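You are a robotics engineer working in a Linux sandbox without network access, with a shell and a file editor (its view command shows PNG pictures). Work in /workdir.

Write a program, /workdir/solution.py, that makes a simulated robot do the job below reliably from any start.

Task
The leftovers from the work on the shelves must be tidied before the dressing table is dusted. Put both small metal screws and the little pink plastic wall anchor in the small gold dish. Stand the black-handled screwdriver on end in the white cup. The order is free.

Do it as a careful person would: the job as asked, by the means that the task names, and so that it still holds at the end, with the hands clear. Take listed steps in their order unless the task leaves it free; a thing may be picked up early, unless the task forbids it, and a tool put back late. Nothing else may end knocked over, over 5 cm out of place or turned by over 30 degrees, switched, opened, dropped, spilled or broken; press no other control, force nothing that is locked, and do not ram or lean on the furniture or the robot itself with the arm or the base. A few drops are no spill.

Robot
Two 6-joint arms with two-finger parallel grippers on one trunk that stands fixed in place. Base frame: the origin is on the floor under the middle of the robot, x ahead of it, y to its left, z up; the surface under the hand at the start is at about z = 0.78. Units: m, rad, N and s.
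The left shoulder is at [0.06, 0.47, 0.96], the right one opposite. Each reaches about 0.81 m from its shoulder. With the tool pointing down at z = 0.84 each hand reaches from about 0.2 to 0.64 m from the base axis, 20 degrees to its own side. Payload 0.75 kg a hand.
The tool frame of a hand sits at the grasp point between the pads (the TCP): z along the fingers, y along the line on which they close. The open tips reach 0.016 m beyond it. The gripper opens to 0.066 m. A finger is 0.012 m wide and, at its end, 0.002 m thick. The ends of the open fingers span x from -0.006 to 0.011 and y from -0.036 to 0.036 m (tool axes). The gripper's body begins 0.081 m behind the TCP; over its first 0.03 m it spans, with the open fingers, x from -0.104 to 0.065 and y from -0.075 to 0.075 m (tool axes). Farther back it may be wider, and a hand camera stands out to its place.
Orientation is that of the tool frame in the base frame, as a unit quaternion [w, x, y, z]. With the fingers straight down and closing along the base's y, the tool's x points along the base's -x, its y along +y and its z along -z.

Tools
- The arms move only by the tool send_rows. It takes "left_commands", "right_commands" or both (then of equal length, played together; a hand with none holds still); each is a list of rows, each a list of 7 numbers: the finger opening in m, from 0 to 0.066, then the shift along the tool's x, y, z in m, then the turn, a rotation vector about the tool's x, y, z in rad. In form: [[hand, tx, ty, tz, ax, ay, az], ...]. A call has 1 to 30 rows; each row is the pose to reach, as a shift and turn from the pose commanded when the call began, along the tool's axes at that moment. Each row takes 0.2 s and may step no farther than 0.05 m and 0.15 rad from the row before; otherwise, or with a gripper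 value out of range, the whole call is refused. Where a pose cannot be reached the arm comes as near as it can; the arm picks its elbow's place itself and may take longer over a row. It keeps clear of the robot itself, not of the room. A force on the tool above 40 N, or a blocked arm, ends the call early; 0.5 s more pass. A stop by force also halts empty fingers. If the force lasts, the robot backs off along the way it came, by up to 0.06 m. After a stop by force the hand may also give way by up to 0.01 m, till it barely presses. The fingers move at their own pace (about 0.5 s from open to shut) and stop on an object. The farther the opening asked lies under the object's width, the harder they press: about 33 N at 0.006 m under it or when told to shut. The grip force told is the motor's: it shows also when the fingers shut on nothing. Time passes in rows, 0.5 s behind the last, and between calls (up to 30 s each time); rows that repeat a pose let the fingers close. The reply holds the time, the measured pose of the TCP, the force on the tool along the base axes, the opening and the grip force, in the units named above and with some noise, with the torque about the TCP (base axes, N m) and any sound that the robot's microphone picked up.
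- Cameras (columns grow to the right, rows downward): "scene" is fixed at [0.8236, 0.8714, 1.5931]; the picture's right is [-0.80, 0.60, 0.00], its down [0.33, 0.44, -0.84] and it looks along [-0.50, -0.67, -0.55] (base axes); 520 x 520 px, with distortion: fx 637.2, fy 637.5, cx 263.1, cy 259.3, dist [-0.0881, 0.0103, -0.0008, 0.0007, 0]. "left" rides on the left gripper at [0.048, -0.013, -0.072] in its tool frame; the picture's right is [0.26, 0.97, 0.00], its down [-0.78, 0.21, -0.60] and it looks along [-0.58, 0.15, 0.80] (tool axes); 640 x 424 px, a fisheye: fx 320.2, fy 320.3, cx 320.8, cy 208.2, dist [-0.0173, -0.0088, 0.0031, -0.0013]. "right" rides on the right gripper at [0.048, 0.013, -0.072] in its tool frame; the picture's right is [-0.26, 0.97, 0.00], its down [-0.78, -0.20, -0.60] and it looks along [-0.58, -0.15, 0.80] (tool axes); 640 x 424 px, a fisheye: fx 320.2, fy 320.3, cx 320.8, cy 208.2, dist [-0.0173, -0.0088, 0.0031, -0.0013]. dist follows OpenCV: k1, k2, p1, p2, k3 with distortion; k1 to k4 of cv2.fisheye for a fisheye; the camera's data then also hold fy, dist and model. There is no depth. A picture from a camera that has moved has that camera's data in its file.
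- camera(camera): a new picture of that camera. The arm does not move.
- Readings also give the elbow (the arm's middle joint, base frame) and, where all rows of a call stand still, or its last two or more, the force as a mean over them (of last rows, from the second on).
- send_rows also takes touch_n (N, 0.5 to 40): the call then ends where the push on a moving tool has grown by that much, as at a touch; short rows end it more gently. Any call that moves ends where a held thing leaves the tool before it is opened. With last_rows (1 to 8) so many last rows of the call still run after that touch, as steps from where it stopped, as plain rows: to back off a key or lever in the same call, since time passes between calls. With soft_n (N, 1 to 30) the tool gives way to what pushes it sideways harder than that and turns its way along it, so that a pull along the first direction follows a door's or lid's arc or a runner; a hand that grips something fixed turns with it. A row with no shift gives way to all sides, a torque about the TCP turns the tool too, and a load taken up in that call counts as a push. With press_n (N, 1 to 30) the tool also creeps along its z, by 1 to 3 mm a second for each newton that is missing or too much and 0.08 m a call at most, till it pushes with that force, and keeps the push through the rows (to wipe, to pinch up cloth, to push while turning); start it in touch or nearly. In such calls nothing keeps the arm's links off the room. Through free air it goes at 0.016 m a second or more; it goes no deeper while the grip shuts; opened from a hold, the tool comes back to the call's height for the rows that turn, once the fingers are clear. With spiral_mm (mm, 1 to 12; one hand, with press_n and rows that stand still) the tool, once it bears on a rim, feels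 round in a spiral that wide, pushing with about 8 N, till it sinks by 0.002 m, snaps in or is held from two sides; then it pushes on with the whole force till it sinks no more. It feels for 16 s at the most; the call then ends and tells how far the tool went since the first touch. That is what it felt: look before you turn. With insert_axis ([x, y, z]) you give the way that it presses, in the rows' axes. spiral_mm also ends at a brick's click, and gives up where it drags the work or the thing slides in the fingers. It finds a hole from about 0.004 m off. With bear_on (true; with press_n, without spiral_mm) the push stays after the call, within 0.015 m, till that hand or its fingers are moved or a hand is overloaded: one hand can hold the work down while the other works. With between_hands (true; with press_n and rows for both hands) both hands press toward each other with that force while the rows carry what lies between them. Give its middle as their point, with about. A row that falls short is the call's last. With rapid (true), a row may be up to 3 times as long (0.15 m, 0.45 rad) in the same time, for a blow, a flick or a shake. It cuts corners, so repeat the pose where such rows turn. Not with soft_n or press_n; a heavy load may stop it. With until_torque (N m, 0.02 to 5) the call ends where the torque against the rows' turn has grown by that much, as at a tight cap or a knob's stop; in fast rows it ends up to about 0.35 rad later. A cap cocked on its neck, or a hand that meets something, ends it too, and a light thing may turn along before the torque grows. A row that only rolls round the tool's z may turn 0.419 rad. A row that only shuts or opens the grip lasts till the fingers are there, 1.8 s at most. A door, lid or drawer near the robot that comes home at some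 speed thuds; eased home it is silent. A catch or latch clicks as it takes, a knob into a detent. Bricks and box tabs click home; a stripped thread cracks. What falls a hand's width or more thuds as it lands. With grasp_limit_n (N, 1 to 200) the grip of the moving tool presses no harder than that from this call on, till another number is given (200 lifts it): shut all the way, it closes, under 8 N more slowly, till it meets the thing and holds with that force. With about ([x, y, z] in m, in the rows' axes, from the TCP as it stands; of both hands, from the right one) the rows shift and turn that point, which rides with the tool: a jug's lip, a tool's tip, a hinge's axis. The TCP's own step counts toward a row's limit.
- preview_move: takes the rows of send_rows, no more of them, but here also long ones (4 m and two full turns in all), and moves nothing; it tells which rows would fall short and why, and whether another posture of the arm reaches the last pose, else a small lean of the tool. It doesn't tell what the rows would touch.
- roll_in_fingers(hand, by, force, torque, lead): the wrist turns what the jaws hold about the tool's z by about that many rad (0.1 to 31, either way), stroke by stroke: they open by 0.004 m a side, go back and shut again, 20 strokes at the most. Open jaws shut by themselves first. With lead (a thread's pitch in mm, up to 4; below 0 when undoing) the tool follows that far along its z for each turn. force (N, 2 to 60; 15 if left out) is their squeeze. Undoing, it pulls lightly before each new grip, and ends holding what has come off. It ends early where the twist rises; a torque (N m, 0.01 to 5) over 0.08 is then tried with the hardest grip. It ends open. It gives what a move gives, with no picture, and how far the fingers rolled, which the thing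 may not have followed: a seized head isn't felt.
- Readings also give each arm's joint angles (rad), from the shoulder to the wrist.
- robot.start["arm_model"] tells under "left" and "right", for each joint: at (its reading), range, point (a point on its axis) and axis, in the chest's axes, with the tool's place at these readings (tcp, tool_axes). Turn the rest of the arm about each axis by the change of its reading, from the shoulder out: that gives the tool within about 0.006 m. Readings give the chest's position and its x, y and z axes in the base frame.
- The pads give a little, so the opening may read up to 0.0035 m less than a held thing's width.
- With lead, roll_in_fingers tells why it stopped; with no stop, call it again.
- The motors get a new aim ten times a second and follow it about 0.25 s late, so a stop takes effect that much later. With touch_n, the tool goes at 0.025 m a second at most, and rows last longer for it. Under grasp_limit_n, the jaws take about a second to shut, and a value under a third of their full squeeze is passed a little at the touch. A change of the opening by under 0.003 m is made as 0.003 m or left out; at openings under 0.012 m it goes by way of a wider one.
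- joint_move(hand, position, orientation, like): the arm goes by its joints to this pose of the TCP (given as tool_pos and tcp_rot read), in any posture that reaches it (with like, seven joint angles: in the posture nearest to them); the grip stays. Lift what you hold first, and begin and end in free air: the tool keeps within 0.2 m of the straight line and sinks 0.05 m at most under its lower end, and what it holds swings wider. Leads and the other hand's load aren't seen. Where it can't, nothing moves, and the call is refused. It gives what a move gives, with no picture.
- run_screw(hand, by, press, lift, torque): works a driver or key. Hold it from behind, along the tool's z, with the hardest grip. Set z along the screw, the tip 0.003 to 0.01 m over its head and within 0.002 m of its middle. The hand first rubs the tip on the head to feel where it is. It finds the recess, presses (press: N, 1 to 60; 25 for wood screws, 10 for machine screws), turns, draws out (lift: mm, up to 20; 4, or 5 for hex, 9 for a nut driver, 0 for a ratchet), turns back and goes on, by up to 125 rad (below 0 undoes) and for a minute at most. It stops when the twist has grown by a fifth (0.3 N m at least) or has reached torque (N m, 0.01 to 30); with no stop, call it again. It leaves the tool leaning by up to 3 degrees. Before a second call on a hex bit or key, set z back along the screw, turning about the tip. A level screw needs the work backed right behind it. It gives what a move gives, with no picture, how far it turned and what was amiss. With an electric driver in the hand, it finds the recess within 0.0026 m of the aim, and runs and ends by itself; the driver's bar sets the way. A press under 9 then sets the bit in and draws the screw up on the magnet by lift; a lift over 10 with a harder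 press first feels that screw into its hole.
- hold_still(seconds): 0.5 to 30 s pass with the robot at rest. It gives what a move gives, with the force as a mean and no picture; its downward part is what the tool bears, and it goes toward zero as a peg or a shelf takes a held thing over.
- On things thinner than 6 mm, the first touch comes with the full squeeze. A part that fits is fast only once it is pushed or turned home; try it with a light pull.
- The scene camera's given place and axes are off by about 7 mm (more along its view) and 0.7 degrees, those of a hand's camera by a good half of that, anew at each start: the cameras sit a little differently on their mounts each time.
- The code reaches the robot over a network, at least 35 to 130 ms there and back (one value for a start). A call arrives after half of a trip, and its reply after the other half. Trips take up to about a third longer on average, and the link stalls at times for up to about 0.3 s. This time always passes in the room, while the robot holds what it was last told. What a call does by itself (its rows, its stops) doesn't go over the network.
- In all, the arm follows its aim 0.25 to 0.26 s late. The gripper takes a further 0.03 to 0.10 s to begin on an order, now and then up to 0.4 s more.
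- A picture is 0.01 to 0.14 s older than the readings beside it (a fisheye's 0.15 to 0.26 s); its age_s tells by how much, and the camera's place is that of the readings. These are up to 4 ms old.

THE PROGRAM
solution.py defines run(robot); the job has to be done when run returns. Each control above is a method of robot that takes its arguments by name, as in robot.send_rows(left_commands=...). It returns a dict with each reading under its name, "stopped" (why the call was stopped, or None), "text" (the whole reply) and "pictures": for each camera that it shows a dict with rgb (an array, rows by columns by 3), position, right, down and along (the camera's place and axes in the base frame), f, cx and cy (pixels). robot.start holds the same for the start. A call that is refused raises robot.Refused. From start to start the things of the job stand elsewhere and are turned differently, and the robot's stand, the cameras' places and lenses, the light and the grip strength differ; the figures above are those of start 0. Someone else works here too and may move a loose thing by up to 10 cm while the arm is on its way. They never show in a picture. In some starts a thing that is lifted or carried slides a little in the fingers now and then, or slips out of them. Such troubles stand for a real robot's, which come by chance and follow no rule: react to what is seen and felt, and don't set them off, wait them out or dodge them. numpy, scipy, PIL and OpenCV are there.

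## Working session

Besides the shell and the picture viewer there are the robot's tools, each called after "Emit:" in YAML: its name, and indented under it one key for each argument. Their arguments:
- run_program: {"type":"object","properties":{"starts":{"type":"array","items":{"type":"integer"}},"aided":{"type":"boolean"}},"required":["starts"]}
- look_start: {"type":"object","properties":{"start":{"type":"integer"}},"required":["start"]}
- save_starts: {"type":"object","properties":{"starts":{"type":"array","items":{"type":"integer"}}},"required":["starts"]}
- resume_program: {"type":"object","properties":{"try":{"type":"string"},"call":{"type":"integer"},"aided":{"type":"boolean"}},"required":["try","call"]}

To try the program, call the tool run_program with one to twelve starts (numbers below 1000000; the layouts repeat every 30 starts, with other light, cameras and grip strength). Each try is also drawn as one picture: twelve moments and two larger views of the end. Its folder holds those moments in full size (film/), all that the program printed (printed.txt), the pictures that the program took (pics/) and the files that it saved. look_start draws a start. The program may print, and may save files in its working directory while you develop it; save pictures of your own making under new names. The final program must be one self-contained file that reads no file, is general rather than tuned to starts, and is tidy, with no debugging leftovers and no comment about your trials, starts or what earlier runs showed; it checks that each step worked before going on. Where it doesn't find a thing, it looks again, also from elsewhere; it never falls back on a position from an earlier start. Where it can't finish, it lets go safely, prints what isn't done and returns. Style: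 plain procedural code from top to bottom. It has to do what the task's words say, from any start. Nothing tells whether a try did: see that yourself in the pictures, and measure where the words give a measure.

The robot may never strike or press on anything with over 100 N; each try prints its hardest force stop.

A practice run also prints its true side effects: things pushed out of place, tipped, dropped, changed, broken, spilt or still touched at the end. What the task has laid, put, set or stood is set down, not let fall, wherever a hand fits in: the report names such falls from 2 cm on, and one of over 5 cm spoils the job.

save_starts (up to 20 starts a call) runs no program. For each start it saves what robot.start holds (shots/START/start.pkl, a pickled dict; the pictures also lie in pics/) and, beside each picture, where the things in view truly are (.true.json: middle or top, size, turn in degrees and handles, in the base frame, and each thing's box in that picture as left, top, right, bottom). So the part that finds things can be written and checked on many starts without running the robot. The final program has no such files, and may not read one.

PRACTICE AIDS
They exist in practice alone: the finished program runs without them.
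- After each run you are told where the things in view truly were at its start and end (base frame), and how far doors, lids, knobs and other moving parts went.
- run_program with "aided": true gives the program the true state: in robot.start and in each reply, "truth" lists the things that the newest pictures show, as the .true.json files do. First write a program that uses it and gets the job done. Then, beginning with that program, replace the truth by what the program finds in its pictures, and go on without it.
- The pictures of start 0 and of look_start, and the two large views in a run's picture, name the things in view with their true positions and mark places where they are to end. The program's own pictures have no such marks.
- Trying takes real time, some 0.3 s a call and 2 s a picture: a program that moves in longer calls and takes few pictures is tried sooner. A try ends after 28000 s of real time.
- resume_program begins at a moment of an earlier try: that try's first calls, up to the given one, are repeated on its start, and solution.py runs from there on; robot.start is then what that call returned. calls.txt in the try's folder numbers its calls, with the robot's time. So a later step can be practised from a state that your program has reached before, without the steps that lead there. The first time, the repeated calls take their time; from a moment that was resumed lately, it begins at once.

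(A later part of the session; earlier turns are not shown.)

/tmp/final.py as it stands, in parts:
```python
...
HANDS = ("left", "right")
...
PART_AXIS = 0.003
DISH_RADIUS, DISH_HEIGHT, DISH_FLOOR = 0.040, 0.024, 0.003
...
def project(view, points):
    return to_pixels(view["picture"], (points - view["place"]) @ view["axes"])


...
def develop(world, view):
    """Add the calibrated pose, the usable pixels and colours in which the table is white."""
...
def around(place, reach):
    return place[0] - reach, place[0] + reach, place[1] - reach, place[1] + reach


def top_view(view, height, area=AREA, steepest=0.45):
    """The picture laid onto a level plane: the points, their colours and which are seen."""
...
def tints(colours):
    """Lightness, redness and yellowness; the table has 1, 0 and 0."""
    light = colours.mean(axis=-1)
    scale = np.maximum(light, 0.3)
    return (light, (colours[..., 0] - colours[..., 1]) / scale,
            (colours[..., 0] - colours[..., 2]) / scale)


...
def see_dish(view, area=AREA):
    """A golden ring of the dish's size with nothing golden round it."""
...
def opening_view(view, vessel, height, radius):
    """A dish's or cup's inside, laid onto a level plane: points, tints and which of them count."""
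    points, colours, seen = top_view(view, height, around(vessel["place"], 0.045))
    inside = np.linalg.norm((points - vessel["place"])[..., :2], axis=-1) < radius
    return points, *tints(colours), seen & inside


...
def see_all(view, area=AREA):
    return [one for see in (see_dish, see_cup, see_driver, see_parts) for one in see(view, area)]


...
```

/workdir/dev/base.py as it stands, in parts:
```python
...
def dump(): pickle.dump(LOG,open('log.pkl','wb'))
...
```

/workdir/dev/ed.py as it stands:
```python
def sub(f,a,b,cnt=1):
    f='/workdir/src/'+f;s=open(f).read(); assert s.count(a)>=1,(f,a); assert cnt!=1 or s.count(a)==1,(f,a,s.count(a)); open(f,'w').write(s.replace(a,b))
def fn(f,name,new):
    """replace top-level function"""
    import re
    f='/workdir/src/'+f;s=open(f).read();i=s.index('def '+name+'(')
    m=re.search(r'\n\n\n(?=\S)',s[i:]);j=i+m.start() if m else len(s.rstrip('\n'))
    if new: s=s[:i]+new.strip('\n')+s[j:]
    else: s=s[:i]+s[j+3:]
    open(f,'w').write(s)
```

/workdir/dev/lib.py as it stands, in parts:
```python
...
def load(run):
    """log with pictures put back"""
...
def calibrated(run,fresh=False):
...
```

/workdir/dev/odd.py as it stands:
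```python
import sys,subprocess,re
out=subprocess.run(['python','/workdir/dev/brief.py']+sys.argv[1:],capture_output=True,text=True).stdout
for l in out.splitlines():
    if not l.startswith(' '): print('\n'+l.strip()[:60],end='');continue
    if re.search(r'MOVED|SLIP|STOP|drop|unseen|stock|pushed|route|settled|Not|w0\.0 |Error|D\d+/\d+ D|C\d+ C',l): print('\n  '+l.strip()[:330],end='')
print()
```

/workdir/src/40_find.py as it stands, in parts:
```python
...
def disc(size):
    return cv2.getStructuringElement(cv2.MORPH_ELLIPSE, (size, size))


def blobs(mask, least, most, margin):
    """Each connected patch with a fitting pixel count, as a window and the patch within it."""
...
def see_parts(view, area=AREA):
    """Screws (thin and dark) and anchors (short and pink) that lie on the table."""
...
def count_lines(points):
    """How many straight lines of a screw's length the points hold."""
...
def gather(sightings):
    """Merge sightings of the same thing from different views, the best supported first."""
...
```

Emit:
run_program:
  starts: [142,143,144,145,146,147,148,149,151,166,171,196]
  aided: false

```text
start 142: the program ran to its end; ended at 291 s after 217 calls; force stops 0; side effects: none; picture: runs/025_start142/film.png
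truly, at the start (base frame, m): wood screw middle [0.365, 0.12, 0.784], turned 6.0 degrees; gilt dish middle [0.379, 0.323, 0.792], turned -71.0 degrees; wood screw middle [0.408, 0.159, 0.784], turned -62.0 degrees; wall anchor middle [0.277, -0.027, 0.783], turned 12.0 degrees; screwdriver middle [0.464, -0.092, 0.79], turned -89.0 degrees; brush cup middle [0.323, -0.12, 0.833], turned 145.0 degrees; lipstick cap middle [0.54, 0.18, 0.83], turned 90.0 degrees; lipstick middle [0.54, 0.18, 0.814], turned 90.0 degrees; polish cap middle [0.53, 0.02, 0.821], turned 90.0 degrees; nail polish middle [0.53, 0.02, 0.805], turned 90.0 degrees; lipstick cap middle [0.59, 0.1, 0.83], turned 90.0 degrees; makeup brush middle [0.59, -0.07, 0.796], turned -180.0 degrees; lipstick middle [0.59, 0.1, 0.814], turned 90.0 degrees; lipstick cap middle [0.65, 0.21, 0.83], turned 90.0 degrees; makeup brush middle [0.59, -0.13, 0.796], turned 176.0 degrees; polish cap middle [0.62, 0.0, 0.821], turned 110.0 degrees
truly, at the end (base frame, m): wood screw middle [0.367, 0.32, 0.788], turned 108.0 degrees; gilt dish middle [0.379, 0.323, 0.792], turned -72.0 degrees; wood screw middle [0.391, 0.328, 0.788], turned -58.0 degrees; wall anchor middle [0.38, 0.322, 0.787], turned 106.0 degrees; screwdriver middle [0.323, -0.109, 0.862], turned -84.0 degrees; brush cup middle [0.323, -0.12, 0.833], turned 145.0 degrees
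truly, parts that move: middle table drawer slides from 0 (shut) to 330 (open) mm: 0 at the start, 0 to 0 on the way, 0 at the end; soap pump slides from 0 (shut) to 13 (open) mm: -0 at the start, -0 to -0 on the way, -0 at the end

start 143: the program ran to its end; ended at 588 s after 417 calls; force stops 0; side effects: none; picture: runs/025_start143/film.png
truly, at the start (base frame, m): wood screw middle [0.319, 0.113, 0.784], turned 70.0 degrees; gilt dish middle [0.352, 0.234, 0.792], turned -36.0 degrees; wood screw middle [0.466, 0.102, 0.784], turned -145.0 degrees; wall anchor middle [0.32, -0.055, 0.783], turned 145.0 degrees; screwdriver middle [0.436, -0.008, 0.79], turned -53.0 degrees; brush cup middle [0.352, -0.199, 0.833], turned -41.0 degrees; polish cap middle [0.53, -0.03, 0.821], turned 90.0 degrees; nail polish middle [0.53, -0.03, 0.805], turned 90.0 degrees; lipstick cap middle [0.54, 0.13, 0.83], turned 90.0 degrees; makeup brush middle [0.59, -0.12, 0.796], turned -180.0 degrees; lipstick middle [0.54, 0.13, 0.814], turned 90.0 degrees; makeup brush middle [0.59, -0.18, 0.796], turned 176.0 degrees; lipstick cap middle [0.59, 0.05, 0.83], turned 90.0 degrees; polish cap middle [0.62, -0.05, 0.821], turned 110.0 degrees; middle table drawer middle [0.419, -0.051, 0.671], slid to 0.0 (shut 0.0, open 0.33); lipstick middle [0.59, 0.05, 0.814], turned 90.0 degrees
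truly, at the end (base frame, m): wood screw middle [0.345, 0.242, 0.788], turned 37.0 degrees; gilt dish middle [0.352, 0.234, 0.792], turned -36.0 degrees; wood screw middle [0.358, 0.225, 0.788], turned -149.0 degrees; wall anchor middle [0.355, 0.235, 0.787], turned -135.0 degrees; screwdriver middle [0.352, -0.188, 0.861], turned -80.0 degrees; brush cup middle [0.352, -0.199, 0.833], turned -41.0 degrees
truly, parts that move: middle table drawer slides from 0 (shut) to 330 (open) mm: 0 at the start, 0 to 0 on the way, 0 at the end; soap pump slides from 0 (shut) to 13 (open) mm: -0 at the start, -0 to -0 on the way, -0 at the end; powder compact lid turns from 0 (shut) to 115 (open) degrees: -0 at the start, -0 to -0 on the way, -0 at the end; glass cleaner trigger turns from 0 (shut) to 20 (open) degrees: -0 at the start, -0 to -0 on the way, -0 at the end
Not done: 1 x anchor not seen in the dish.

start 144: the program ran to its end; ended at 325 s after 246 calls; force stops 0; side effects: none; picture: runs/025_start144/film.png
truly, at the start (base frame, m): wood screw middle [0.297, 0.171, 0.784], turned -128.0 degrees; gilt dish middle [0.271, 0.279, 0.792], turned -134.0 degrees; wood screw middle [0.496, 0.256, 0.784], turned -74.0 degrees; wall anchor middle [0.373, -0.065, 0.783], turned -96.0 degrees; screwdriver middle [0.366, 0.058, 0.79], turned 53.0 degrees; brush cup middle [0.455, -0.239, 0.833], turned -157.0 degrees; polish cap middle [0.53, 0.02, 0.821], turned 90.0 degrees; lipstick cap middle [0.54, 0.18, 0.83], turned 90.0 degrees; nail polish middle [0.53, 0.02, 0.805], turned 90.0 degrees; lipstick middle [0.54, 0.18, 0.814], turned 90.0 degrees; makeup brush middle [0.59, -0.07, 0.796], turned -180.0 degrees; makeup brush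 middle [0.59, -0.13, 0.796], turned 176.0 degrees; lipstick cap middle [0.59, 0.1, 0.83], turned 90.0 degrees; polish cap middle [0.62, 0.0, 0.821], turned 110.0 degrees; middle table drawer middle [0.419, -0.001, 0.671], slid to 0.0 (shut 0.0, open 0.33); lipstick middle [0.59, 0.1, 0.814], turned 90.0 degrees
truly, at the end (base frame, m): wood screw middle [0.272, 0.279, 0.785], turned -121.0 degrees; gilt dish middle [0.271, 0.279, 0.792], turned -134.0 degrees; wood screw middle [0.28, 0.275, 0.788], turned -119.0 degrees; wall anchor middle [0.263, 0.291, 0.787], turned -140.0 degrees; screwdriver middle [0.449, -0.23, 0.861], turned -54.0 degrees; brush cup middle [0.455, -0.239, 0.833], turned -157.0 degrees
truly, parts that move: middle table drawer slides from 0 (shut) to 330 (open) mm: 0 at the start, 0 to 0 on the way, 0 at the end; soap pump slides from 0 (shut) to 13 (open) mm: -0 at the start, -0 to -0 on the way, -0 at the end

start 145: the program ran to its end; ended at 379 s after 265 calls; force stops 0; side effects: none; picture: runs/025_start145/film.png
truly, at the start (base frame, m): wood screw middle [0.515, 0.115, 0.784], turned -60.0 degrees; gilt dish middle [0.444, 0.25, 0.792], turned 37.0 degrees; wood screw middle [0.57, 0.001, 0.784], turned -171.0 degrees; wall anchor middle [0.491, -0.072, 0.783], turned 164.0 degrees; screwdriver middle [0.41, -0.211, 0.79], turned -92.0 degrees; brush cup middle [0.314, -0.196, 0.833], turned 127.0 degrees; polish cap middle [0.58, -0.08, 0.821], turned 90.0 degrees; nail polish middle [0.58, -0.08, 0.805], turned 90.0 degrees; makeup brush middle [0.64, -0.17, 0.796], turned -180.0 degrees; makeup brush middle [0.64, -0.23, 0.796], turned 176.0 degrees; lipstick cap middle [0.59, 0.08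, 0.83], turned 90.0 degrees; polish cap middle [0.67, -0.1, 0.821], turned 110.0 degrees; middle table drawer middle [0.469, -0.101, 0.671], slid to 0.0 (shut 0.0, open 0.33); lipstick cap middle [0.64, 0.0, 0.83], turned 90.0 degrees; lipstick middle [0.59, 0.08, 0.814], turned 90.0 degrees
truly, at the end (base frame, m): wood screw middle [0.436, 0.256, 0.787], turned -122.0 degrees; gilt dish middle [0.444, 0.25, 0.792], turned 37.0 degrees; wood screw middle [0.451, 0.242, 0.788], turned -135.0 degrees; wall anchor middle [0.444, 0.249, 0.787], turned -134.0 degrees; screwdriver middle [0.314, -0.206, 0.861], turned 90.0 degrees; brush cup middle [0.314, -0.196, 0.833], turned 127.0 degrees
truly, parts that move: middle table drawer slides from 0 (shut) to 330 (open) mm: 0 at the start, 0 to 0 on the way, 0 at the end; powder compact lid turns from 0 (shut) to 115 (open) degrees: -0 at the start, -0 to -0 on the way, -0 at the end

start 146: the program ran to its end; ended at 317 s after 227 calls; force stops 0; side effects: none; picture: runs/025_start146/film.png
truly, at the start (base frame, m): wood screw middle [0.336, 0.016, 0.784], turned 96.0 degrees; gilt dish middle [0.384, 0.224, 0.792], turned 28.0 degrees; wood screw middle [0.423, 0.083, 0.784], turned 91.0 degrees; wall anchor middle [0.288, 0.089, 0.783], turned 103.0 degrees; screwdriver middle [0.285, -0.134, 0.79], turned 179.0 degrees; brush cup middle [0.443, -0.372, 0.833], turned 13.0 degrees; polish cap middle [0.53, -0.08, 0.821], turned 90.0 degrees; nail polish middle [0.53, -0.08, 0.805], turned 90.0 degrees; lipstick cap middle [0.54, 0.08, 0.83], turned 90.0 degrees; makeup brush middle [0.59, -0.17, 0.796], turned -180.0 degrees; lipstick middle [0.54, 0.08, 0.814], turned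 90.0 degrees; lipstick cap middle [0.59, 0.0, 0.83], turned 90.0 degrees; makeup brush middle [0.59, -0.23, 0.796], turned 176.0 degrees; polish cap middle [0.62, -0.1, 0.821], turned 110.0 degrees; middle table drawer middle [0.419, -0.101, 0.671], slid to 0.0 (shut 0.0, open 0.33); lipstick middle [0.59, 0.0, 0.814], turned 90.0 degrees
truly, at the end (base frame, m): wood screw middle [0.376, 0.225, 0.787], turned 88.0 degrees; gilt dish middle [0.385, 0.225, 0.792], turned 28.0 degrees; wood screw middle [0.394, 0.222, 0.788], turned 75.0 degrees; wall anchor middle [0.384, 0.224, 0.787], turned 95.0 degrees; screwdriver middle [0.444, -0.382, 0.861], turned 87.0 degrees; brush cup middle [0.443, -0.372, 0.833], turned 13.0 degrees
truly, parts that move: middle table drawer slides from 0 (shut) to 330 (open) mm: 0 at the start, 0 to 0 on the way, 0 at the end; left table drawer slides from 0 (shut) to 330 (open) mm: 0 at the start, 0 to 0 on the way, 0 at the end; soap pump slides from 0 (shut) to 13 (open) mm: -0 at the start, -0 to -0 on the way, -0 at the end

start 147: the program ran to its end; ended at 305 s after 231 calls; force stops 0; side effects: none; picture: runs/025_start147/film.png
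truly, at the start (base frame, m): wood screw middle [0.445, 0.082, 0.784], turned 10.0 degrees; gilt dish middle [0.285, 0.14, 0.792], turned 1.0 degrees; wood screw middle [0.475, 0.041, 0.784], turned 19.0 degrees; wall anchor middle [0.279, 0.067, 0.783], turned 12.0 degrees; screwdriver middle [0.397, -0.037, 0.79], turned 15.0 degrees; brush cup middle [0.434, -0.17, 0.833], turned -117.0 degrees; lipstick cap middle [0.54, 0.13, 0.83], turned 90.0 degrees; lipstick middle [0.54, 0.13, 0.814], turned 90.0 degrees; polish cap middle [0.53, -0.03, 0.821], turned 90.0 degrees; lipstick cap middle [0.59, 0.05, 0.83], turned 90.0 degrees; nail polish middle [0.53, -0.03, 0.805], turned 90.0 degrees; lipstick middle [0.59, 0.05, 0.814], turned 90.0 degrees; makeup brush middle [0.59, -0.12, 0.796], turned -180.0 degrees; makeup brush middle [0.59, -0.18, 0.796], turned 176.0 degrees; lipstick cap middle [0.65, 0.16, 0.83], turned 90.0 degrees; polish cap middle [0.62, -0.05, 0.821], turned 110.0 degrees
truly, at the end (base frame, m): wood screw middle [0.27, 0.139, 0.788], turned 92.0 degrees; gilt dish middle [0.286, 0.139, 0.792], turned 2.0 degrees; wood screw middle [0.296, 0.131, 0.788], turned 57.0 degrees; wall anchor middle [0.285, 0.138, 0.787], turned 75.0 degrees; screwdriver middle [0.433, -0.159, 0.862], turned -69.0 degrees; brush cup middle [0.434, -0.17, 0.833], turned -117.0 degrees
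truly, parts that move: middle table drawer slides from 0 (shut) to 330 (open) mm: 0 at the start, 0 to 0 on the way, 0 at the end; left table drawer slides from 0 (shut) to 330 (open) mm: 0 at the start, 0 to 0 on the way, 0 at the end; soap pump slides from 0 (shut) to 13 (open) mm: -0 at the start, -0 to -0 on the way, -0 at the end

start 148: the program ran to its end; ended at 328 s after 235 calls; force stops 2, the hardest at 40 N; side effects: none; picture: runs/025_start148/film.png
truly, at the start (base frame, m): wood screw middle [0.339, 0.153, 0.784], turned 149.0 degrees; gilt dish middle [0.343, 0.278, 0.792], turned -176.0 degrees; wood screw middle [0.518, 0.171, 0.784], turned 25.0 degrees; wall anchor middle [0.392, -0.043, 0.783], turned -10.0 degrees; screwdriver middle [0.493, -0.055, 0.79], turned -79.0 degrees; brush cup middle [0.435, -0.228, 0.833], turned 64.0 degrees; lipstick cap middle [0.59, 0.13, 0.83], turned 90.0 degrees; lipstick middle [0.59, 0.13, 0.814], turned 90.0 degrees; polish cap middle [0.58, -0.03, 0.821], turned 90.0 degrees; nail polish middle [0.58, -0.03, 0.805], turned 90.0 degrees; lipstick cap middle [0.64, 0.05, 0.83], turned 90.0 degrees; lipstick cap middle [0.7, 0.16, 0.83], turned 90.0 degrees; lipstick middle [0.64, 0.05, 0.814], turned 90.0 degrees; makeup brush middle [0.64, -0.12, 0.796], turned -180.0 degrees; makeup brush middle [0.64, -0.18, 0.796], turned 176.0 degrees; microfiber cloth middle [0.675, 0.34, 0.791], its own corners [[0.743, 0.231, 0.783], [0.763, 0.464, 0.784], [0.583, 0.451, 0.783], [0.604, 0.213, 0.785]], 69% lying open
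truly, at the end (base frame, m): wood screw middle [0.336, 0.288, 0.788], turned -150.0 degrees; gilt dish middle [0.342, 0.279, 0.792], turned -176.0 degrees; wood screw middle [0.352, 0.272, 0.788], turned 46.0 degrees; wall anchor middle [0.342, 0.278, 0.787], turned 46.0 degrees; screwdriver middle [0.43, -0.219, 0.861], turned -76.0 degrees; brush cup middle [0.435, -0.228, 0.833], turned 64.0 degrees; bead bracelet middle [0.333, 0.803, 0.99], turned 90.0 degrees; bead bracelet middle [0.333, 0.817, 0.99], turned 90.0 degrees
truly, parts that move: middle table drawer slides from 0 (shut) to 330 (open) mm: 0 at the start, 0 to 0 on the way, 0 at the end; left table drawer slides from 0 (shut) to 330 (open) mm: 0 at the start, 0 to 0 on the way, 0 at the end; powder compact lid turns from 0 (shut) to 115 (open) degrees: -0 at the start, -0 to -0 on the way, -0 at the end

start 149: the program ran to its end; ended at 316 s after 231 calls; force stops 0; side effects: none; picture: runs/025_start149/film.png
truly, at the start (base frame, m): wood screw middle [0.371, 0.004, 0.784], turned 52.0 degrees; gilt dish middle [0.359, 0.301, 0.792], turned 130.0 degrees; wood screw middle [0.507, 0.069, 0.784], turned -95.0 degrees; wall anchor middle [0.406, 0.048, 0.783], turned -3.0 degrees; screwdriver middle [0.463, -0.053, 0.79], turned 80.0 degrees; brush cup middle [0.375, -0.271, 0.833], turned -112.0 degrees; lipstick cap middle [0.59, 0.13, 0.83], turned 90.0 degrees; lipstick middle [0.59, 0.13, 0.814], turned 90.0 degrees; polish cap middle [0.58, -0.03, 0.821], turned 90.0 degrees; lipstick cap middle [0.64, 0.05, 0.83], turned 90.0 degrees; nail polish middle [0.58, -0.03, 0.805], turned 90.0 degrees; lipstick middle [0.64, 0.05, 0.814], turned 90.0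 degrees; makeup brush middle [0.64, -0.12, 0.796], turned -180.0 degrees; makeup brush middle [0.64, -0.18, 0.796], turned 176.0 degrees
truly, at the end (base frame, m): wood screw middle [0.356, 0.311, 0.788], turned 25.0 degrees; gilt dish middle [0.359, 0.302, 0.792], turned 131.0 degrees; wood screw middle [0.368, 0.291, 0.788], turned -139.0 degrees; wall anchor middle [0.358, 0.304, 0.787], turned 31.0 degrees; screwdriver middle [0.38, -0.281, 0.862], turned 125.0 degrees; brush cup middle [0.375, -0.271, 0.833], turned -112.0 degrees
truly, parts that move: middle table drawer slides from 0 (shut) to 330 (open) mm: 0 at the start, 0 to 0 on the way, 0 at the end; left table drawer slides from 0 (shut) to 330 (open) mm: 0 at the start, 0 to 0 on the way, 0 at the end; soap pump slides from 0 (shut) to 13 (open) mm: -0 at the start, -0 to -0 on the way, -0 at the end; powder compact lid turns from 0 (shut) to 115 (open) degrees: -0 at the start, -0 to -0 on the way, -0 at the end

start 151: the program ran to its end; ended at 341 s after 263 calls; force stops 0; side effects: none; picture: runs/025_start151/film.png
truly, at the start (base frame, m): wood screw middle [0.325, 0.031, 0.784], turned -31.0 degrees; gilt dish middle [0.342, 0.324, 0.792], turned -106.0 degrees; wood screw middle [0.522, 0.084, 0.784], turned -64.0 degrees; wall anchor middle [0.418, 0.06, 0.783], turned 94.0 degrees; screwdriver middle [0.39, -0.054, 0.79], turned 150.0 degrees; brush cup middle [0.431, -0.176, 0.833], turned 63.0 degrees; lipstick cap middle [0.59, 0.13, 0.83], turned 90.0 degrees; lipstick middle [0.59, 0.13, 0.814], turned 90.0 degrees; polish cap middle [0.58, -0.03, 0.821], turned 90.0 degrees; lipstick cap middle [0.64, 0.05, 0.83], turned 90.0 degrees;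 nail polish middle [0.58, -0.03, 0.805], turned 90.0 degrees; lipstick cap middle [0.7, 0.16, 0.83], turned 90.0 degrees; lipstick middle [0.64, 0.05, 0.814], turned 90.0 degrees; makeup brush middle [0.64, -0.12, 0.796], turned -180.0 degrees; makeup brush middle [0.64, -0.18, 0.796], turned 176.0 degrees; microfiber cloth middle [0.675, 0.34, 0.791], its own corners [[0.743, 0.231, 0.783], [0.763, 0.464, 0.784], [0.583, 0.451, 0.783], [0.604, 0.213, 0.785]], 69% lying open
truly, at the end (base frame, m): wood screw middle [0.336, 0.334, 0.788], turned 32.0 degrees; gilt dish middle [0.342, 0.324, 0.792], turned -106.0 degrees; wood screw middle [0.349, 0.315, 0.788], turned -132.0 degrees; wall anchor middle [0.342, 0.324, 0.787], turned 44.0 degrees; screwdriver middle [0.428, -0.166, 0.861], turned -78.0 degrees; brush cup middle [0.431, -0.176, 0.833], turned 62.0 degrees; bead bracelet middle [0.333, 0.803, 0.99], turned 90.0 degrees; bead bracelet middle [0.333, 0.817, 0.99], turned 90.0 degrees
truly, parts that move: middle table drawer slides from 0 (shut) to 330 (open) mm: 0 at the start, 0 to 0 on the way, 0 at the end

start 166: the program ran to its end; ended at 388 s after 297 calls; force stops 0; side effects: none; picture: runs/025_start166/film.png
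truly, at the start (base frame, m): wood screw middle [0.333, 0.086, 0.784], turned 98.0 degrees; gilt dish middle [0.415, 0.258, 0.792], turned -52.0 degrees; wood screw middle [0.383, 0.075, 0.784], turned -105.0 degrees; wall anchor middle [0.412, -0.09, 0.783], turned -65.0 degrees; screwdriver middle [0.454, -0.005, 0.79], turned -85.0 degrees; brush cup middle [0.475, -0.235, 0.833], turned 143.0 degrees; polish cap middle [0.58, -0.03, 0.821], turned 90.0 degrees; lipstick cap middle [0.59, 0.13, 0.83], turned 90.0 degrees; nail polish middle [0.58, -0.03, 0.805], turned 90.0 degrees; lipstick middle [0.59, 0.13, 0.814], turned 90.0 degrees; makeup brush middle [0.64, -0.12, 0.796], turned -180.0 degrees; middle table drawer middle [0.469, -0.051, 0.671], slid to 0.0 (shut 0.0, open 0.33); makeup brush middle [0.64, -0.18, 0.796], turned 176.0 degrees
truly, at the end (base frame, m): wood screw middle [0.404, 0.251, 0.788], turned 136.0 degrees; gilt dish middle [0.414, 0.259, 0.792], turned -53.0 degrees; wood screw middle [0.425, 0.266, 0.788], turned -58.0 degrees; wall anchor middle [0.418, 0.257, 0.787], turned 122.0 degrees; screwdriver middle [0.473, -0.225, 0.861], turned -73.0 degrees; brush cup middle [0.475, -0.235, 0.833], turned 143.0 degrees
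truly, parts that move: middle table drawer slides from 0 (shut) to 330 (open) mm: 0 at the start, 0 to 0 on the way, 0 at the end; left table drawer slides from 0 (shut) to 330 (open) mm: 0 at the start, 0 to 0 on the way, 0 at the end; powder compact lid turns from 0 (shut) to 115 (open) degrees: -0 at the start, -0 to -0 on the way, -0 at the end

start 171: the program ran to its end; ended at 335 s after 245 calls; force stops 0; side effects: none; picture: runs/025_start171/film.png
truly, at the start (base frame, m): wood screw middle [0.284, 0.121, 0.784], turned -154.0 degrees; gilt dish middle [0.29, 0.291, 0.792], turned 91.0 degrees; wood screw middle [0.491, 0.245, 0.784], turned 45.0 degrees; wall anchor middle [0.438, 0.055, 0.783], turned -11.0 degrees; screwdriver middle [0.473, -0.209, 0.79], turned -88.0 degrees; brush cup middle [0.359, -0.073, 0.833], turned 131.0 degrees; polish cap middle [0.53, 0.02, 0.821], turned 90.0 degrees; lipstick cap middle [0.54, 0.18, 0.83], turned 90.0 degrees; nail polish middle [0.53, 0.02, 0.805], turned 90.0 degrees; lipstick middle [0.54, 0.18, 0.814], turned 90.0 degrees; makeup brush middle [0.59, -0.07, 0.796], turned -180.0 degrees; makeup brush middle [0.59, -0.13, 0.796], turned 176.0 degrees; lipstick cap middle [0.59, 0.1, 0.83], turned 90.0 degrees; polish cap middle [0.62, 0.0, 0.821], turned 110.0 degrees; middle table drawer middle [0.419, -0.001, 0.671], slid to 0.0 (shut 0.0, open 0.33); lipstick middle [0.59, 0.1, 0.814], turned 90.0 degrees
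truly, at the end (base frame, m): wood screw middle [0.291, 0.303, 0.788], turned -179.0 degrees; gilt dish middle [0.291, 0.292, 0.792], turned 92.0 degrees; wood screw middle [0.289, 0.281, 0.788], turned -13.0 degrees; wall anchor middle [0.29, 0.292, 0.787], turned -15.0 degrees; screwdriver middle [0.302, -0.021, 0.861], turned -83.0 degrees; brush cup middle [0.305, -0.031, 0.833], turned 130.0 degrees
truly, parts that move: middle table drawer slides from 0 (shut) to 330 (open) mm: 0 at the start, 0 to 0 on the way, 0 at the end; soap pump slides from 0 (shut) to 13 (open) mm: -0 at the start, -0 to -0 on the way, -0 at the end

start 196: the program ran to its end; ended at 340 s after 262 calls; force stops 0; side effects: none; picture: runs/025_start196/film.png
truly, at the start (base frame, m): wood screw middle [0.333, 0.085, 0.784], turned 98.0 degrees; gilt dish middle [0.415, 0.258, 0.792], turned -52.0 degrees; wood screw middle [0.383, 0.075, 0.784], turned -105.0 degrees; wall anchor middle [0.412, -0.09, 0.783], turned -65.0 degrees; screwdriver middle [0.454, -0.006, 0.79], turned -85.0 degrees; brush cup middle [0.475, -0.235, 0.833], turned 143.0 degrees; polish cap middle [0.58, -0.03, 0.821], turned 90.0 degrees; nail polish middle [0.58, -0.03, 0.805], turned 90.0 degrees; lipstick cap middle [0.59, 0.13, 0.83], turned 90.0 degrees; makeup brush middle [0.64, -0.12, 0.796], turned -180.0 degrees; makeup brush middle [0.64, -0.18, 0.796], turned 176.0 degrees
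truly, at the end (base frame, m): wood screw middle [0.405, 0.258, 0.788], turned 91.0 degrees; gilt dish middle [0.415, 0.258, 0.792], turned -52.0 degrees; wood screw middle [0.426, 0.254, 0.788], turned -105.0 degrees; wall anchor middle [0.416, 0.261, 0.787], turned -105.0 degrees; screwdriver middle [0.474, -0.225, 0.861], turned -75.0 degrees; brush cup middle [0.475, -0.235, 0.833], turned 143.0 degrees
truly, parts that move: middle table drawer slides from 0 (shut) to 330 (open) mm: 0 at the start, 0 to 0 on the way, 0 at the end; left table drawer slides from 0 (shut) to 330 (open) mm: 0 at the start, 0 to 0 on the way, 0 at the end; powder compact lid turns from 0 (shut) to 115 (open) degrees: -0 at the start, -0 to -0 on the way, -0 at the end; soap pump slides from 0 (shut) to 13 (open) mm: -0 at the start, -0 to -0 on the way, -0 at the end
```

```bash
cd /workdir && python dev/odd.py 025; grep -n "dish areas" runs/025_start143/notes.txt; cat > /tmp/d143.py <<'EOF'
exec(open('/workdir/dev/lib.py').read())
def note(*a): pass
run='025_start143'
w,V,L=calibrated(run)
calls=[int(l.split()[0]) for l in open(f'/workdir/runs/{run}/notes.txt') if 'dish areas' in l]
tiles=[]
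for v in V:
    if v['call'] in calls:
        d=see_dish(v)[0]
        pts,col,seen=top_view(v,0.006,around(d['place'],0.045))
        pts,light,red,yellow,inside=opening_view(v,d,0.006,0.028)
        pink=inside&(red>0.05)&(yellow<2*red)&(light>0.35)
        a=np.clip(col*220,0,255).astype(np.uint8)[:90,:90]
        b=np.dstack([pink*255,ndimage.binary_opening(pink,np.ones((3,3)))*255,inside*60]).astype(np.uint8)[:90,:90]
        tiles.append(cv2.resize(np.vstack([a,b]),None,fx=2,fy=2,interpolation=cv2.INTER_NEAREST))
        c=(45+3,45+1)
        print(v['call'],np.round([light[c],red[c],yellow[c]],3).tolist(), pink.sum())
cv2.imwrite('/workdir/view/d143.png',np.hstack(tiles)[...,::-1])
EOF
python /tmp/d143.py
```

```text
025_start142 50 stock d6 c6 d9 s5 s5 a7
025_start143 50 stock d8 c4 d6 s8 s7 a6
  90 SCREW LEFT g0,0,0,0.0 94 unseen screw 98 MOVED screw T [-51.9, 72.5] g0,-16,0,0.0 w0.0026 r0.49/0.50/0 D228/0
  127 ANCHOR LEFT g0,8,0,0.0 w0.0058 r0.40/0.44/1 D294/47 D340/44
  170 DRIVER RIGHT g0,5,-9,-0.012 w0.0214 h1.00/0.15 h1.00/0.13 r0.57/0.57/1 210 inside 0.45654878 1836 in-4.2 C610 285 stock d8 c4 D290/0 D247/0 348 stock d8 c4 D273/0 D299/9 410 stock d8 c4 D287/0 D302/0 Not done: 1 x anchor not seen in the dish.
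025_start144 50 stock d5 c7 d7 s8 s6 a6
  92 SCREW LEFT g180,0,0,0.0 w0.0025 107 SLIP dropF 113 MOVED screw T [23.6, -16.9]
025_start145 50 stock d9 c4 d3 s12 s9 a10
  50 SCREW LEFT g-10,48,5,0.0 58 unseen screw g-10,40,5,-0.005 w0.0022 r0.29/0.32/2 D150/0
  149 ANCHOR LEFT g0,40,5,0.0 155 unseen anchor g0,40,5,0.0 165 unseen anchor dz2.8 w0.0058 r0.38/0.42/2 D353/143
025_start146 50 stock d7 c3 d4 s8 s8 a8
  50 SCREW LEFT g0,0,0,0.0 65 settled left 6 9.2356
025_start147 50 stock d6 c9 d7 s9 s8 a8
025_start148 50 stock d9 c5 d9 s8 s4 a8
  50 SCREW LEFT g0,0,0,0.0 58 unseen screw 62 MOVED screw T [-62.0, -34.3] g0,0,0,0.0 w0.0026 r0.42/0.43/1 D147/0
  128 ANCHOR LEFT g0,16,0,0.0 150 STOP hand): the force on the tool p w0.0058 r0.40/0.44/1 D357/171
  175 DRIVER RIGHT g0,-10,-9,-0.012 193 STOP  hand): the force on the tool  w0.0228 h1.00/0.20 h1.00/0.16 r0.31/0.31/0 211 inside 0.4644649 1860 in-4.4 C635
025_start149 50 stock d9 c4 d5 s12 s8 a8
  50 SCREW LEFT g180,-8,0,0.0 58 MOVED screw T [15.8, 80.1] g180,0,0,0.0 w0.0027 r0.43/0.43/2 D158/0
025_start151 50 stock d6 c8 d6 s11 s8 a7
  169 DRIVER RIGHT g0,-20,-5,-0.004 w0.0227 h1.00/0.19 dropT
025_start166 50 stock d8 c8 d9 s7 s6 a7
  177 DRIVER RIGHT g0,-20,-5,-0.004 193 settled right 6 5.2901 dz2.5 w0.0229 h1.00/0.22 dropT
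025_start171 50 stock d4 c6 d7 s9 s6 a8
  170 DRIVER RIGHT g0,-5,-9,-0.004 w0.0224 h1.00/0.20 h1.00/0.15 r0.00/0.32/0 204 unseen cup 208 unseen cup 212 MOVED cup T [-54.0, 42.8] h1.00/0.15 r0.38/0.38/0 219 inside 0.47013035 2070 in-0.9 C665
025_start196 50 stock d7 c8 d9 s7 s6 a6
  171 DRIVER RIGHT g0,-20,-5,-0.004 w0.0227 h1.00/0.22 198 SLIP dropF 203 MOVED driver T [-49.2, 10.4]
39:90 dish areas 89 0 2451
82:127 dish areas 228 0 2451
120:167 dish areas 294 47 2451
129:170 dish areas 340 44 2451
251:289 dish areas 290 0 2451
261:292 dish areas 247 0 2451
332:352 dish areas 273 0 2451
342:355 dish areas 299 9 2451
408:413 dish areas 287 0 2451
418:416 dish areas 302 0 2451
90 [1.0, 0.0, 0.0010000000474974513] 10
127 [1.0, 0.0, 0.0010000000474974513] 16
167 [0.828000009059906, 0.10400000214576721, 0.08100000023841858] 107
170 [0.9990000128746033, 0.004999999888241291, 0.0] 111
289 [1.0, 0.0020000000949949026, 0.0010000000474974513] 88
292 [0.9810000061988831, 0.041999999433755875, 0.014000000432133675] 56
352 [1.0010000467300415, 0.0010000000474974513, 0.0] 48
355 [0.996999979019165, 0.007000000216066837, 0.003000000026077032] 69
413 [0.9990000128746033, 0.004999999888241291, 0.0010000000474974513] 60
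416 [0.9980000257492065, 0.003000000026077032, 0.0010000000474974513] 34
```

View /workdir/view/d143.png

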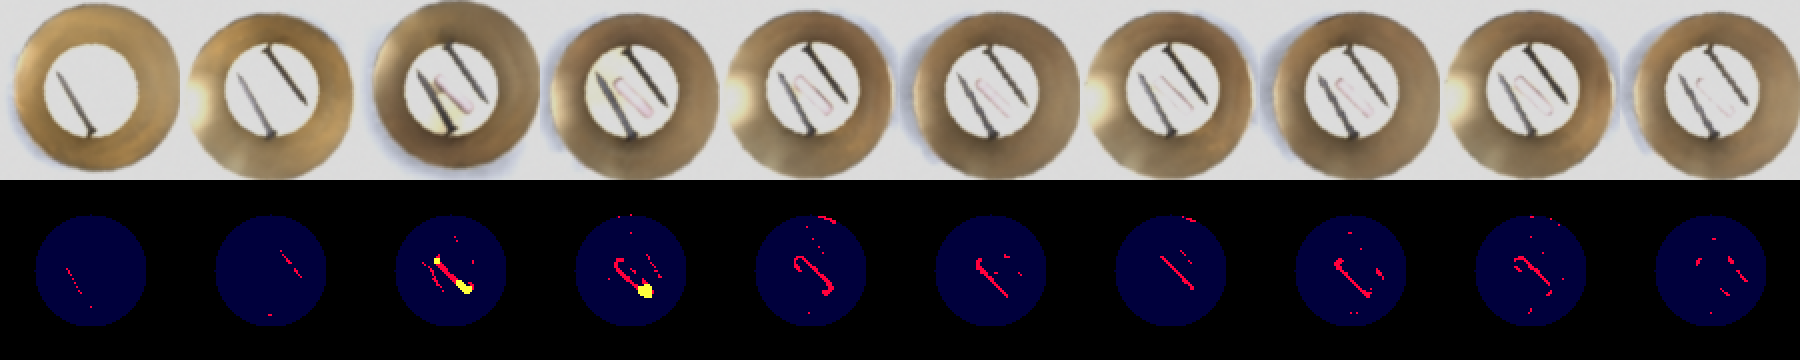

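```bash
cd /workdir && cat > /tmp/dishset.py <<'EOF'
exec(open('/workdir/dev/lib.py').read())
def note(*a): pass
from multiprocessing import Pool
def one(run):
    try:
        w,V,L=calibrated(run)
    except Exception as e:
        return []
    N=[l.split() for l in open(f'/workdir/runs/{run}/notes.txt') if 'dish areas' in l]
    out=[]
    for n in N:
        v=[v for v in V if v['call']==int(n[0])]
        if not v: continue
        d=see_dish(v[0])
        if not d: continue
        pts,col,seen=top_view(v[0],0.006,around(d[0]['place'],0.045))
        r=np.linalg.norm((pts-d[0]['place'])[...,:2],axis=-1)
        out.append(dict(run=run,call=int(n[0]),old=int(n[4]),col=col[:90,:90],seen=seen[:90,:90],r=r[:90,:90]))
    return out
runs=[os.path.basename(d) for p in('014','015','016','017','018','019','020','021','022','023','024','025') for d in sorted(glob.glob(f'/workdir/runs/{p}_*'))]
with Pool(6) as p: D=sum(p.map(one,runs),[])
pickle.dump(D,open('/workdir/dev/dishset.pkl','wb'));print(len(runs),len(D))
EOF
nproc; OMP_NUM_THREADS=1 timeout 570 python /tmp/dishset.py
```

```text
2
88 271
```

```bash
cd /workdir && cat > /tmp/dishtest.py <<'EOF'
exec(open('/workdir/dev/lib.py').read())
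D=pickle.load(open('/workdir/dev/dishset.pkl','rb'))
def feats(d):
    light,red,yellow=tints(d['col']);inside=d['seen']&(d['r']<0.028)
    old=ndimage.binary_opening(inside&(red>0.05)&(yellow<2*red)&(light>0.35),np.ones((3,3))).sum()
    out=[old]
    for thr,lt,k in((0.02,0.7,1.5),(0.03,0.7,1.5),(0.02,0.5,1.5),(0.03,0.5,2),(0.015,0.8,1.2)):
        m=inside&(red>thr)&(yellow<k*red)&(light>lt)
        lab,n=ndimage.label(m,np.ones((3,3)))
        out.append(np.bincount(lab.ravel())[1:].max() if n else 0)
    return out
F=np.array([feats(d) for d in D])
lab=np.array([f[0]>40 or (d['run']=='025_start143' and d['call']>160) for d,f in zip(D,F)])
print(lab.sum(),(~lab).sum())
for k in range(F.shape[1]): print(k,'neg',np.sort(F[~lab,k])[-8:],'pos',np.sort(F[lab,k])[:14])
for d,f,l in zip(D,F,lab):
    if not l and f[1]>20: print(d['run'],d['call'],f)
EOF
python /tmp/dishtest.py
```

```text
107 164
0 neg [ 0  0  0  0  0  0  0 15] pos [  0   0   0   0   0   0  41  42  76 137 137 139 145 145]
1 neg [   2    4    4    7    7  352  594 1092] pos [28 30 47 55 55 55 68 76 83 86 88 89 90 90]
2 neg [0 0 1 1 1 1 3 4] pos [21 28 47 51 55 55 68 76 81 81 83 86 87 88]
3 neg [  30   30   32   38   50  352  594 1092] pos [ 28  30  55  96  96 101 102 103 103 105 106 108 109 109]
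4 neg [ 31  35  47  48  54  57  59 107] pos [ 21  55  88  88  95 105 108 111 132 138 140 143 145 145]
5 neg [   0    1    3   27   29  288  790 1386] pos [0 0 0 0 0 0 0 0 0 0 0 2 2 2]
014_start91 89 [   0 1092    0 1092    0 1386]
014_start91 136 [  0 594   0 594   1 790]
023_start129 93 [  0 352   0 352   2  29]
```

```bash
cd /workdir && cat > /tmp/dishtest.py <<'EOF'
exec(open('/workdir/dev/lib.py').read())
D=pickle.load(open('/workdir/dev/dishset.pkl','rb'))
P=((0.03,0.7,1.5),(0.025,0.7,1.5),(0.025,0.65,1.5),(0.02,0.7,2),(0.025,0.7,2),(0.025,0.6,1.2),(0.02,0.75,2))
def feats(d):
    light,red,yellow=tints(d['col']);inside=d['seen']&(d['r']<0.028)
    old=ndimage.binary_opening(inside&(red>0.05)&(yellow<2*red)&(light>0.35),np.ones((3,3))).sum()
    out=[old]
    pale=inside&(light>0.7)&(yellow<0.15)
    base=np.median(np.r_[red[pale],0])
    d['base']=base;d['pale']=pale.sum()
    for thr,lt,k in P:
        m=inside&(red>thr+min(max(base,0),0.03))&(yellow<k*red)&(light>lt)
        lab,n=ndimage.label(m,np.ones((3,3)))
        out.append(np.bincount(lab.ravel())[1:].max() if n else 0)
    return out
F=np.array([feats(d) for d in D])
lab=np.array([f[0]>40 or (d['run']=='025_start143' and d['call']>160) for d,f in zip(D,F)])
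for k in range(F.shape[1]): print(((0,)+P)[k],'neg',np.sort(F[~lab,k])[-6:],'pos',np.sort(F[lab,k])[:14])
print(np.percentile([d['base'] for d in D],[0,5,50,95,100]).round(3).tolist(),np.percentile([d['pale'] for d in D],[0,5,25,50,95,100]))
idx=[i for i in np.argsort(F[:,1]) if lab[i] and '143' not in D[i]['run']][:6]+[i for i,d in enumerate(D) if (d['run'],d['call']) in(('014_start91',89),('023_start129',93))]
cv2.imwrite('/workdir/view/dd.png',np.hstack([cv2.resize(np.clip(D[i]['col']*220,0,255).astype(np.uint8),None,fx=2,fy=2) for i in idx])[...,::-1])
EOF
python /tmp/dishtest.py
```

```text
0 neg [ 0  0  0  0  0 15] pos [  0   0   0   0   0   0  41  42  76 137 137 139 145 145]
(0.03, 0.7, 1.5) neg [0 1 1 1 3 4] pos [20 28 47 50 55 55 68 70 76 80 83 85 86 88]
(0.025, 0.7, 1.5) neg [1 1 2 2 4 4] pos [26 28 47 52 55 55 68 76 83 86 87 88 89 89]
(0.025, 0.65, 1.5) neg [ 5  8  8 11 14 20] pos [26 28 52 75 89 90 90 93 94 94 94 95 96 98]
(0.02, 0.7, 2) neg [ 2  3  3  4  4 15] pos [ 30  55  57  57  62  72  85  97  98 102 102 103 104 105]
(0.025, 0.7, 2) neg [2 2 2 2 4 4] pos [ 26  55  57  57  58  72  85  93  94  96  97 102 102 103]
(0.025, 0.6, 1.2) neg [ 5  9  9  9 14 30] pos [0 0 0 0 0 0 0 2 2 2 2 5 9 9]
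(0.02, 0.75, 2) neg [1 1 1 1 1 2] pos [ 2 13 15 20 30 30 56 62 66 74 77 78 78 79]
[-0.044, -0.023, 0.003, 0.032, 0.15] [   0.     0.5  394.   797.  1466.  1573. ]
```

View /workdir/view/dd.png

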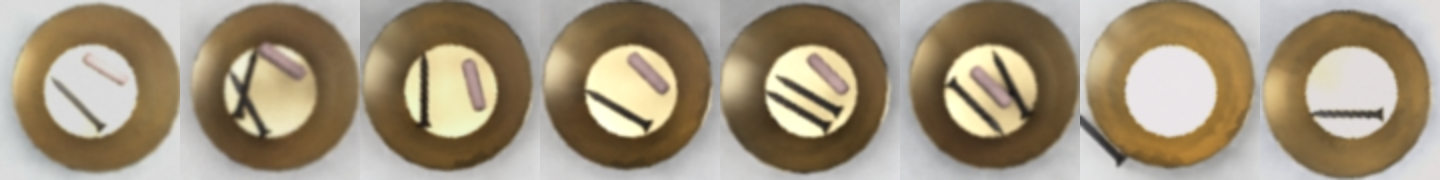

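```bash
cd /workdir && python - <<'EOF'
import sys; sys.path.insert(0,'/workdir/dev')
from ed import *
fn('40_find.py','count_in_dish','''
def count_in_dish(view, dish):
    """How many screws (dark lines) and anchors show in the dish.

    The anchor is a pink patch or, where the dish's floor glares, a pale pink outline.
    """
    points, light, red, yellow, inside = opening_view(view, dish, DISH_FLOOR + PART_AXIS, 0.028)
    pink = inside & (yellow < 2 * red)
    patch = ndimage.binary_opening(pink & (red > 0.05) & (light > 0.35), np.ones((3, 3)))
    glare = inside & (light > 0.7) & (yellow < 0.15)
    cast = np.clip(np.median(np.r_[red[glare], 0.0]), 0.0, 0.03)
    outline = any(blobs(pink & (light > 0.7) & (red > cast + 0.025), 14, 400, 0))
    background = cv2.morphologyEx(light, cv2.MORPH_CLOSE, disc(15))
    dark = inside & (light < 0.7 * background) & (yellow < 0.5)
    note("dish areas", int(dark.sum()), int(patch.sum()), int(inside.sum()), outline)
    return {"screw": count_lines(points[dark & ~ndimage.binary_dilation(patch)]),
            "anchor": int(patch.sum() > 50 or outline)}
''')
EOF
cat > /tmp/anch.py <<'EOF'
exec(open('/workdir/dev/lib.py').read())
def note(*a): pass
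from multiprocessing import Pool
def one(run):
    w,V,L=calibrated(run)
    found=gather([o for v in V[:16] for o in see_parts(v)])
    an=[f for f in found if f['kind']=='anchor']
    if not an: return run,0,0,0,[],[]
    a=an[0];lv=[];sat=[];tiles=[]
    for v in V[:16]:
        pts,col,seen=top_view(v,PART_AXIS,around(a['place'],0.02))
        if not seen[5:35,5:35].all(): continue
        red=cv2.GaussianBlur(tints(col)[1],(0,0),0.8)
        lv.append(np.sort(red.ravel())[-25])
        px=project(v,a['place']).astype(int);im=v['picture']['rgb'][max(px[1]-15,0):px[1]+15,max(px[0]-15,0):px[0]+15]
        sat.append(np.median(im));tiles.append(np.clip(col[:40,:40]*220,0,255).astype(np.uint8))
    return run,len(a['sightings']),len(lv),np.median(sat),np.sort(lv),tiles
runs=[os.path.basename(d) for p in('018','023','024','025') for d in sorted(glob.glob(f'/workdir/runs/{p}_*'))]
with Pool(2) as p: R=p.map(one,runs)
R.sort(key=lambda r:np.median(r[4]))
rows=[]
for r in R[:10]:
    print(r[:4],(np.array(r[4])*100).round(0).tolist())
    rows.append(np.hstack((r[5]+[np.zeros((40,40,3),np.uint8)]*12)[:12]))
print([int(r[3]) for r in R])
cv2.imwrite('/workdir/view/an.png',cv2.resize(np.vstack(rows[:5]),None,fx=2.5,fy=2.5)[...,::-1])
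EOF
OMP_NUM_THREADS=1 timeout 570 python /tmp/anch.py
```

```text
('023_start129', 8, 7, np.float64(233.0)) [9.0, 9.0, 9.0, 9.0, 11.0, 12.0, 13.0]
('024_start130', 8, 7, np.float64(253.0)) [7.0, 8.0, 9.0, 9.0, 10.0, 10.0, 13.0]
('025_start143', 6, 8, np.float64(199.0)) [4.0, 5.0, 7.0, 7.0, 13.0, 13.0, 13.0, 13.0]
('025_start146', 8, 8, np.float64(225.0)) [8.0, 10.0, 10.0, 10.0, 10.0, 11.0, 12.0, 12.0]
('023_start123', 8, 9, np.float64(231.0)) [5.0, 7.0, 10.0, 11.0, 11.0, 11.0, 11.0, 12.0, 13.0]
('018_start116', 8, 8, np.float64(226.0)) [8.0, 10.0, 10.0, 11.0, 11.0, 11.0, 12.0, 12.0]
('018_start108', 8, 8, np.float64(218.0)) [8.0, 11.0, 11.0, 11.0, 11.0, 12.0, 12.0, 13.0]
('024_start133', 7, 7, np.float64(235.0)) [9.0, 10.0, 10.0, 11.0, 11.0, 12.0, 12.0]
('018_start117', 6, 7, np.float64(203.0)) [10.0, 11.0, 11.0, 11.0, 12.0, 13.0, 13.0]
('025_start147', 8, 7, np.float64(221.0)) [10.0, 11.0, 11.0, 11.0, 12.0, 13.0, 14.0]
[233, 253, 199, 225, 231, 226, 218, 235, 203, 221, 234, 233, 217, 221, 207, 231, 228, 218, 224, 240, 219, 237, 200, 217, 218, 200, 208, 232, 228, 211, 209, 208, 220, 207, 211, 213, 193, 213, 218, 215, 211, 214, 215, 203, 214, 195, 223, 196]
```

View /workdir/view/an.png

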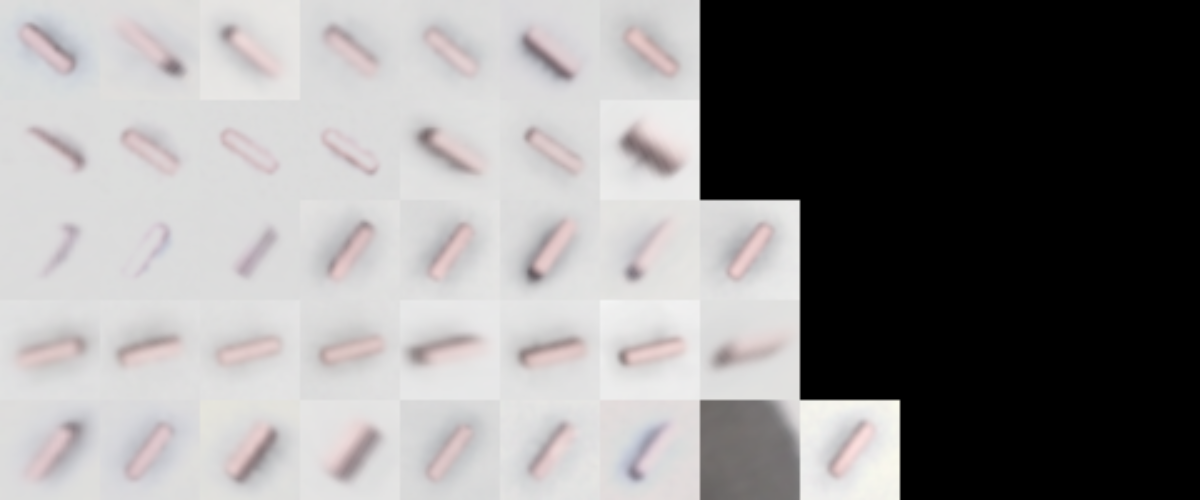

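```bash
cd /workdir && cat > /tmp/gain.py <<'EOF'
exec(open('/workdir/dev/lib.py').read())
def note(*a): pass
for run in ('025_start143','024_start130'):
    w,V,L=calibrated(run)
    T=gather([o for v in V[:16] for o in see_all(v)])
    an=[t for t in T if t['kind']=='anchor'][0]
    c=[int(l.split()[0]) for l in open(f'/workdir/runs/{run}/notes.txt') if 'follow anchor True' in l][0]
    vs=V[:8]+[v for v in V if v['call']==c]
    print(run,'sat',[round(float((v['picture']['rgb'].min(axis=2)>250).mean()),2) for v in vs])
    tiles=[]
    for g in (1,1.08,1.16,1.25):
        out=[]
        for v in vs:
            u=dict(v,picture=dict(v['picture'],rgb=np.clip(v['picture']['rgb']*float(g),0,255).astype(np.uint8)))
            develop(w,u)
            s=[o for o in see_parts(u) if o['kind']=='anchor']
            out.append(' '.join('%.1f'%(1000*np.linalg.norm(o['place']-an['place'])) for o in s) or '-')
        tiles.append(np.clip(top_view(u,PART_AXIS,around(an['place'],0.03))[1][:60,:60]*220,0,255).astype(np.uint8))
        print(g,out)
    cv2.imwrite(f'/workdir/view/g{run[-3:]}.png',cv2.resize(np.hstack(tiles),None,fx=3,fy=3)[...,::-1])
import collections
S=[]
for d in sorted(glob.glob('/workdir/runs/0[12]*_start*')):
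    for h in HANDS:
        f=sorted(glob.glob(d+f'/pics/*_{h}.png'),key=lambda f:int(os.path.basename(f).split('_')[0]))
        if len(f)>3: S.append((round(float((cv2.imread(f[2]).min(axis=2)>250).mean()),2),d.split('start')[1],h[0]))
S=sorted(set(S))[::-1];print(len(S),S[:14])
EOF
python /tmp/gain.py
```

```text
025_start143 sat [0.45, 0.37, 0.51, 0.35, 0.31, 0.43, 0.37, 0.43, 0.51]
1 ['-', '-', '-', '-', '-', '1.8', '-', '-', '2.8']
1.08 ['-', '-', '-', '-', '-', '2.6', '-', '-', '4.6']
1.16 ['-', '-', '-', '-', '-', '450.9', '-', '-', '4.9']
1.25 ['-', '-', '-', '-', '-', '210.9 450.9', '-', '-', '-']
024_start130 sat [0.34, 0.25, 0.47, 0.33, 0.14, 0.15, 0.34, 0.39, 0.22]
1 ['3.2', '0.3', '1.0', '-', '1.7', '-', '-', '0.9', '1.1']
1.08 ['3.6', '1.6', '-', '-', '3.2', '-', '-', '2.8', '0.9']
1.16 ['3.9', '-', '-', '-', '3.6', '-', '-', '-', '1.1']
1.25 ['3.9', '-', '-', '-', '3.9', '457.1', '-', '-', '-']
177 [(0.37, '143', 'l'), (0.33, '71', 'l'), (0.31, '122', 'r'), (0.31, '104', 'l'), (0.3, '99', 'r'), (0.3, '126', 'l'), (0.29, '90', 'l'), (0.27, '98', 'l'), (0.27, '110', 'r'), (0.26, '91', 'l'), (0.26, '139', 'r'), (0.26, '110', 'r'), (0.25, '91', 'l'), (0.25, '76', 'l')]
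```

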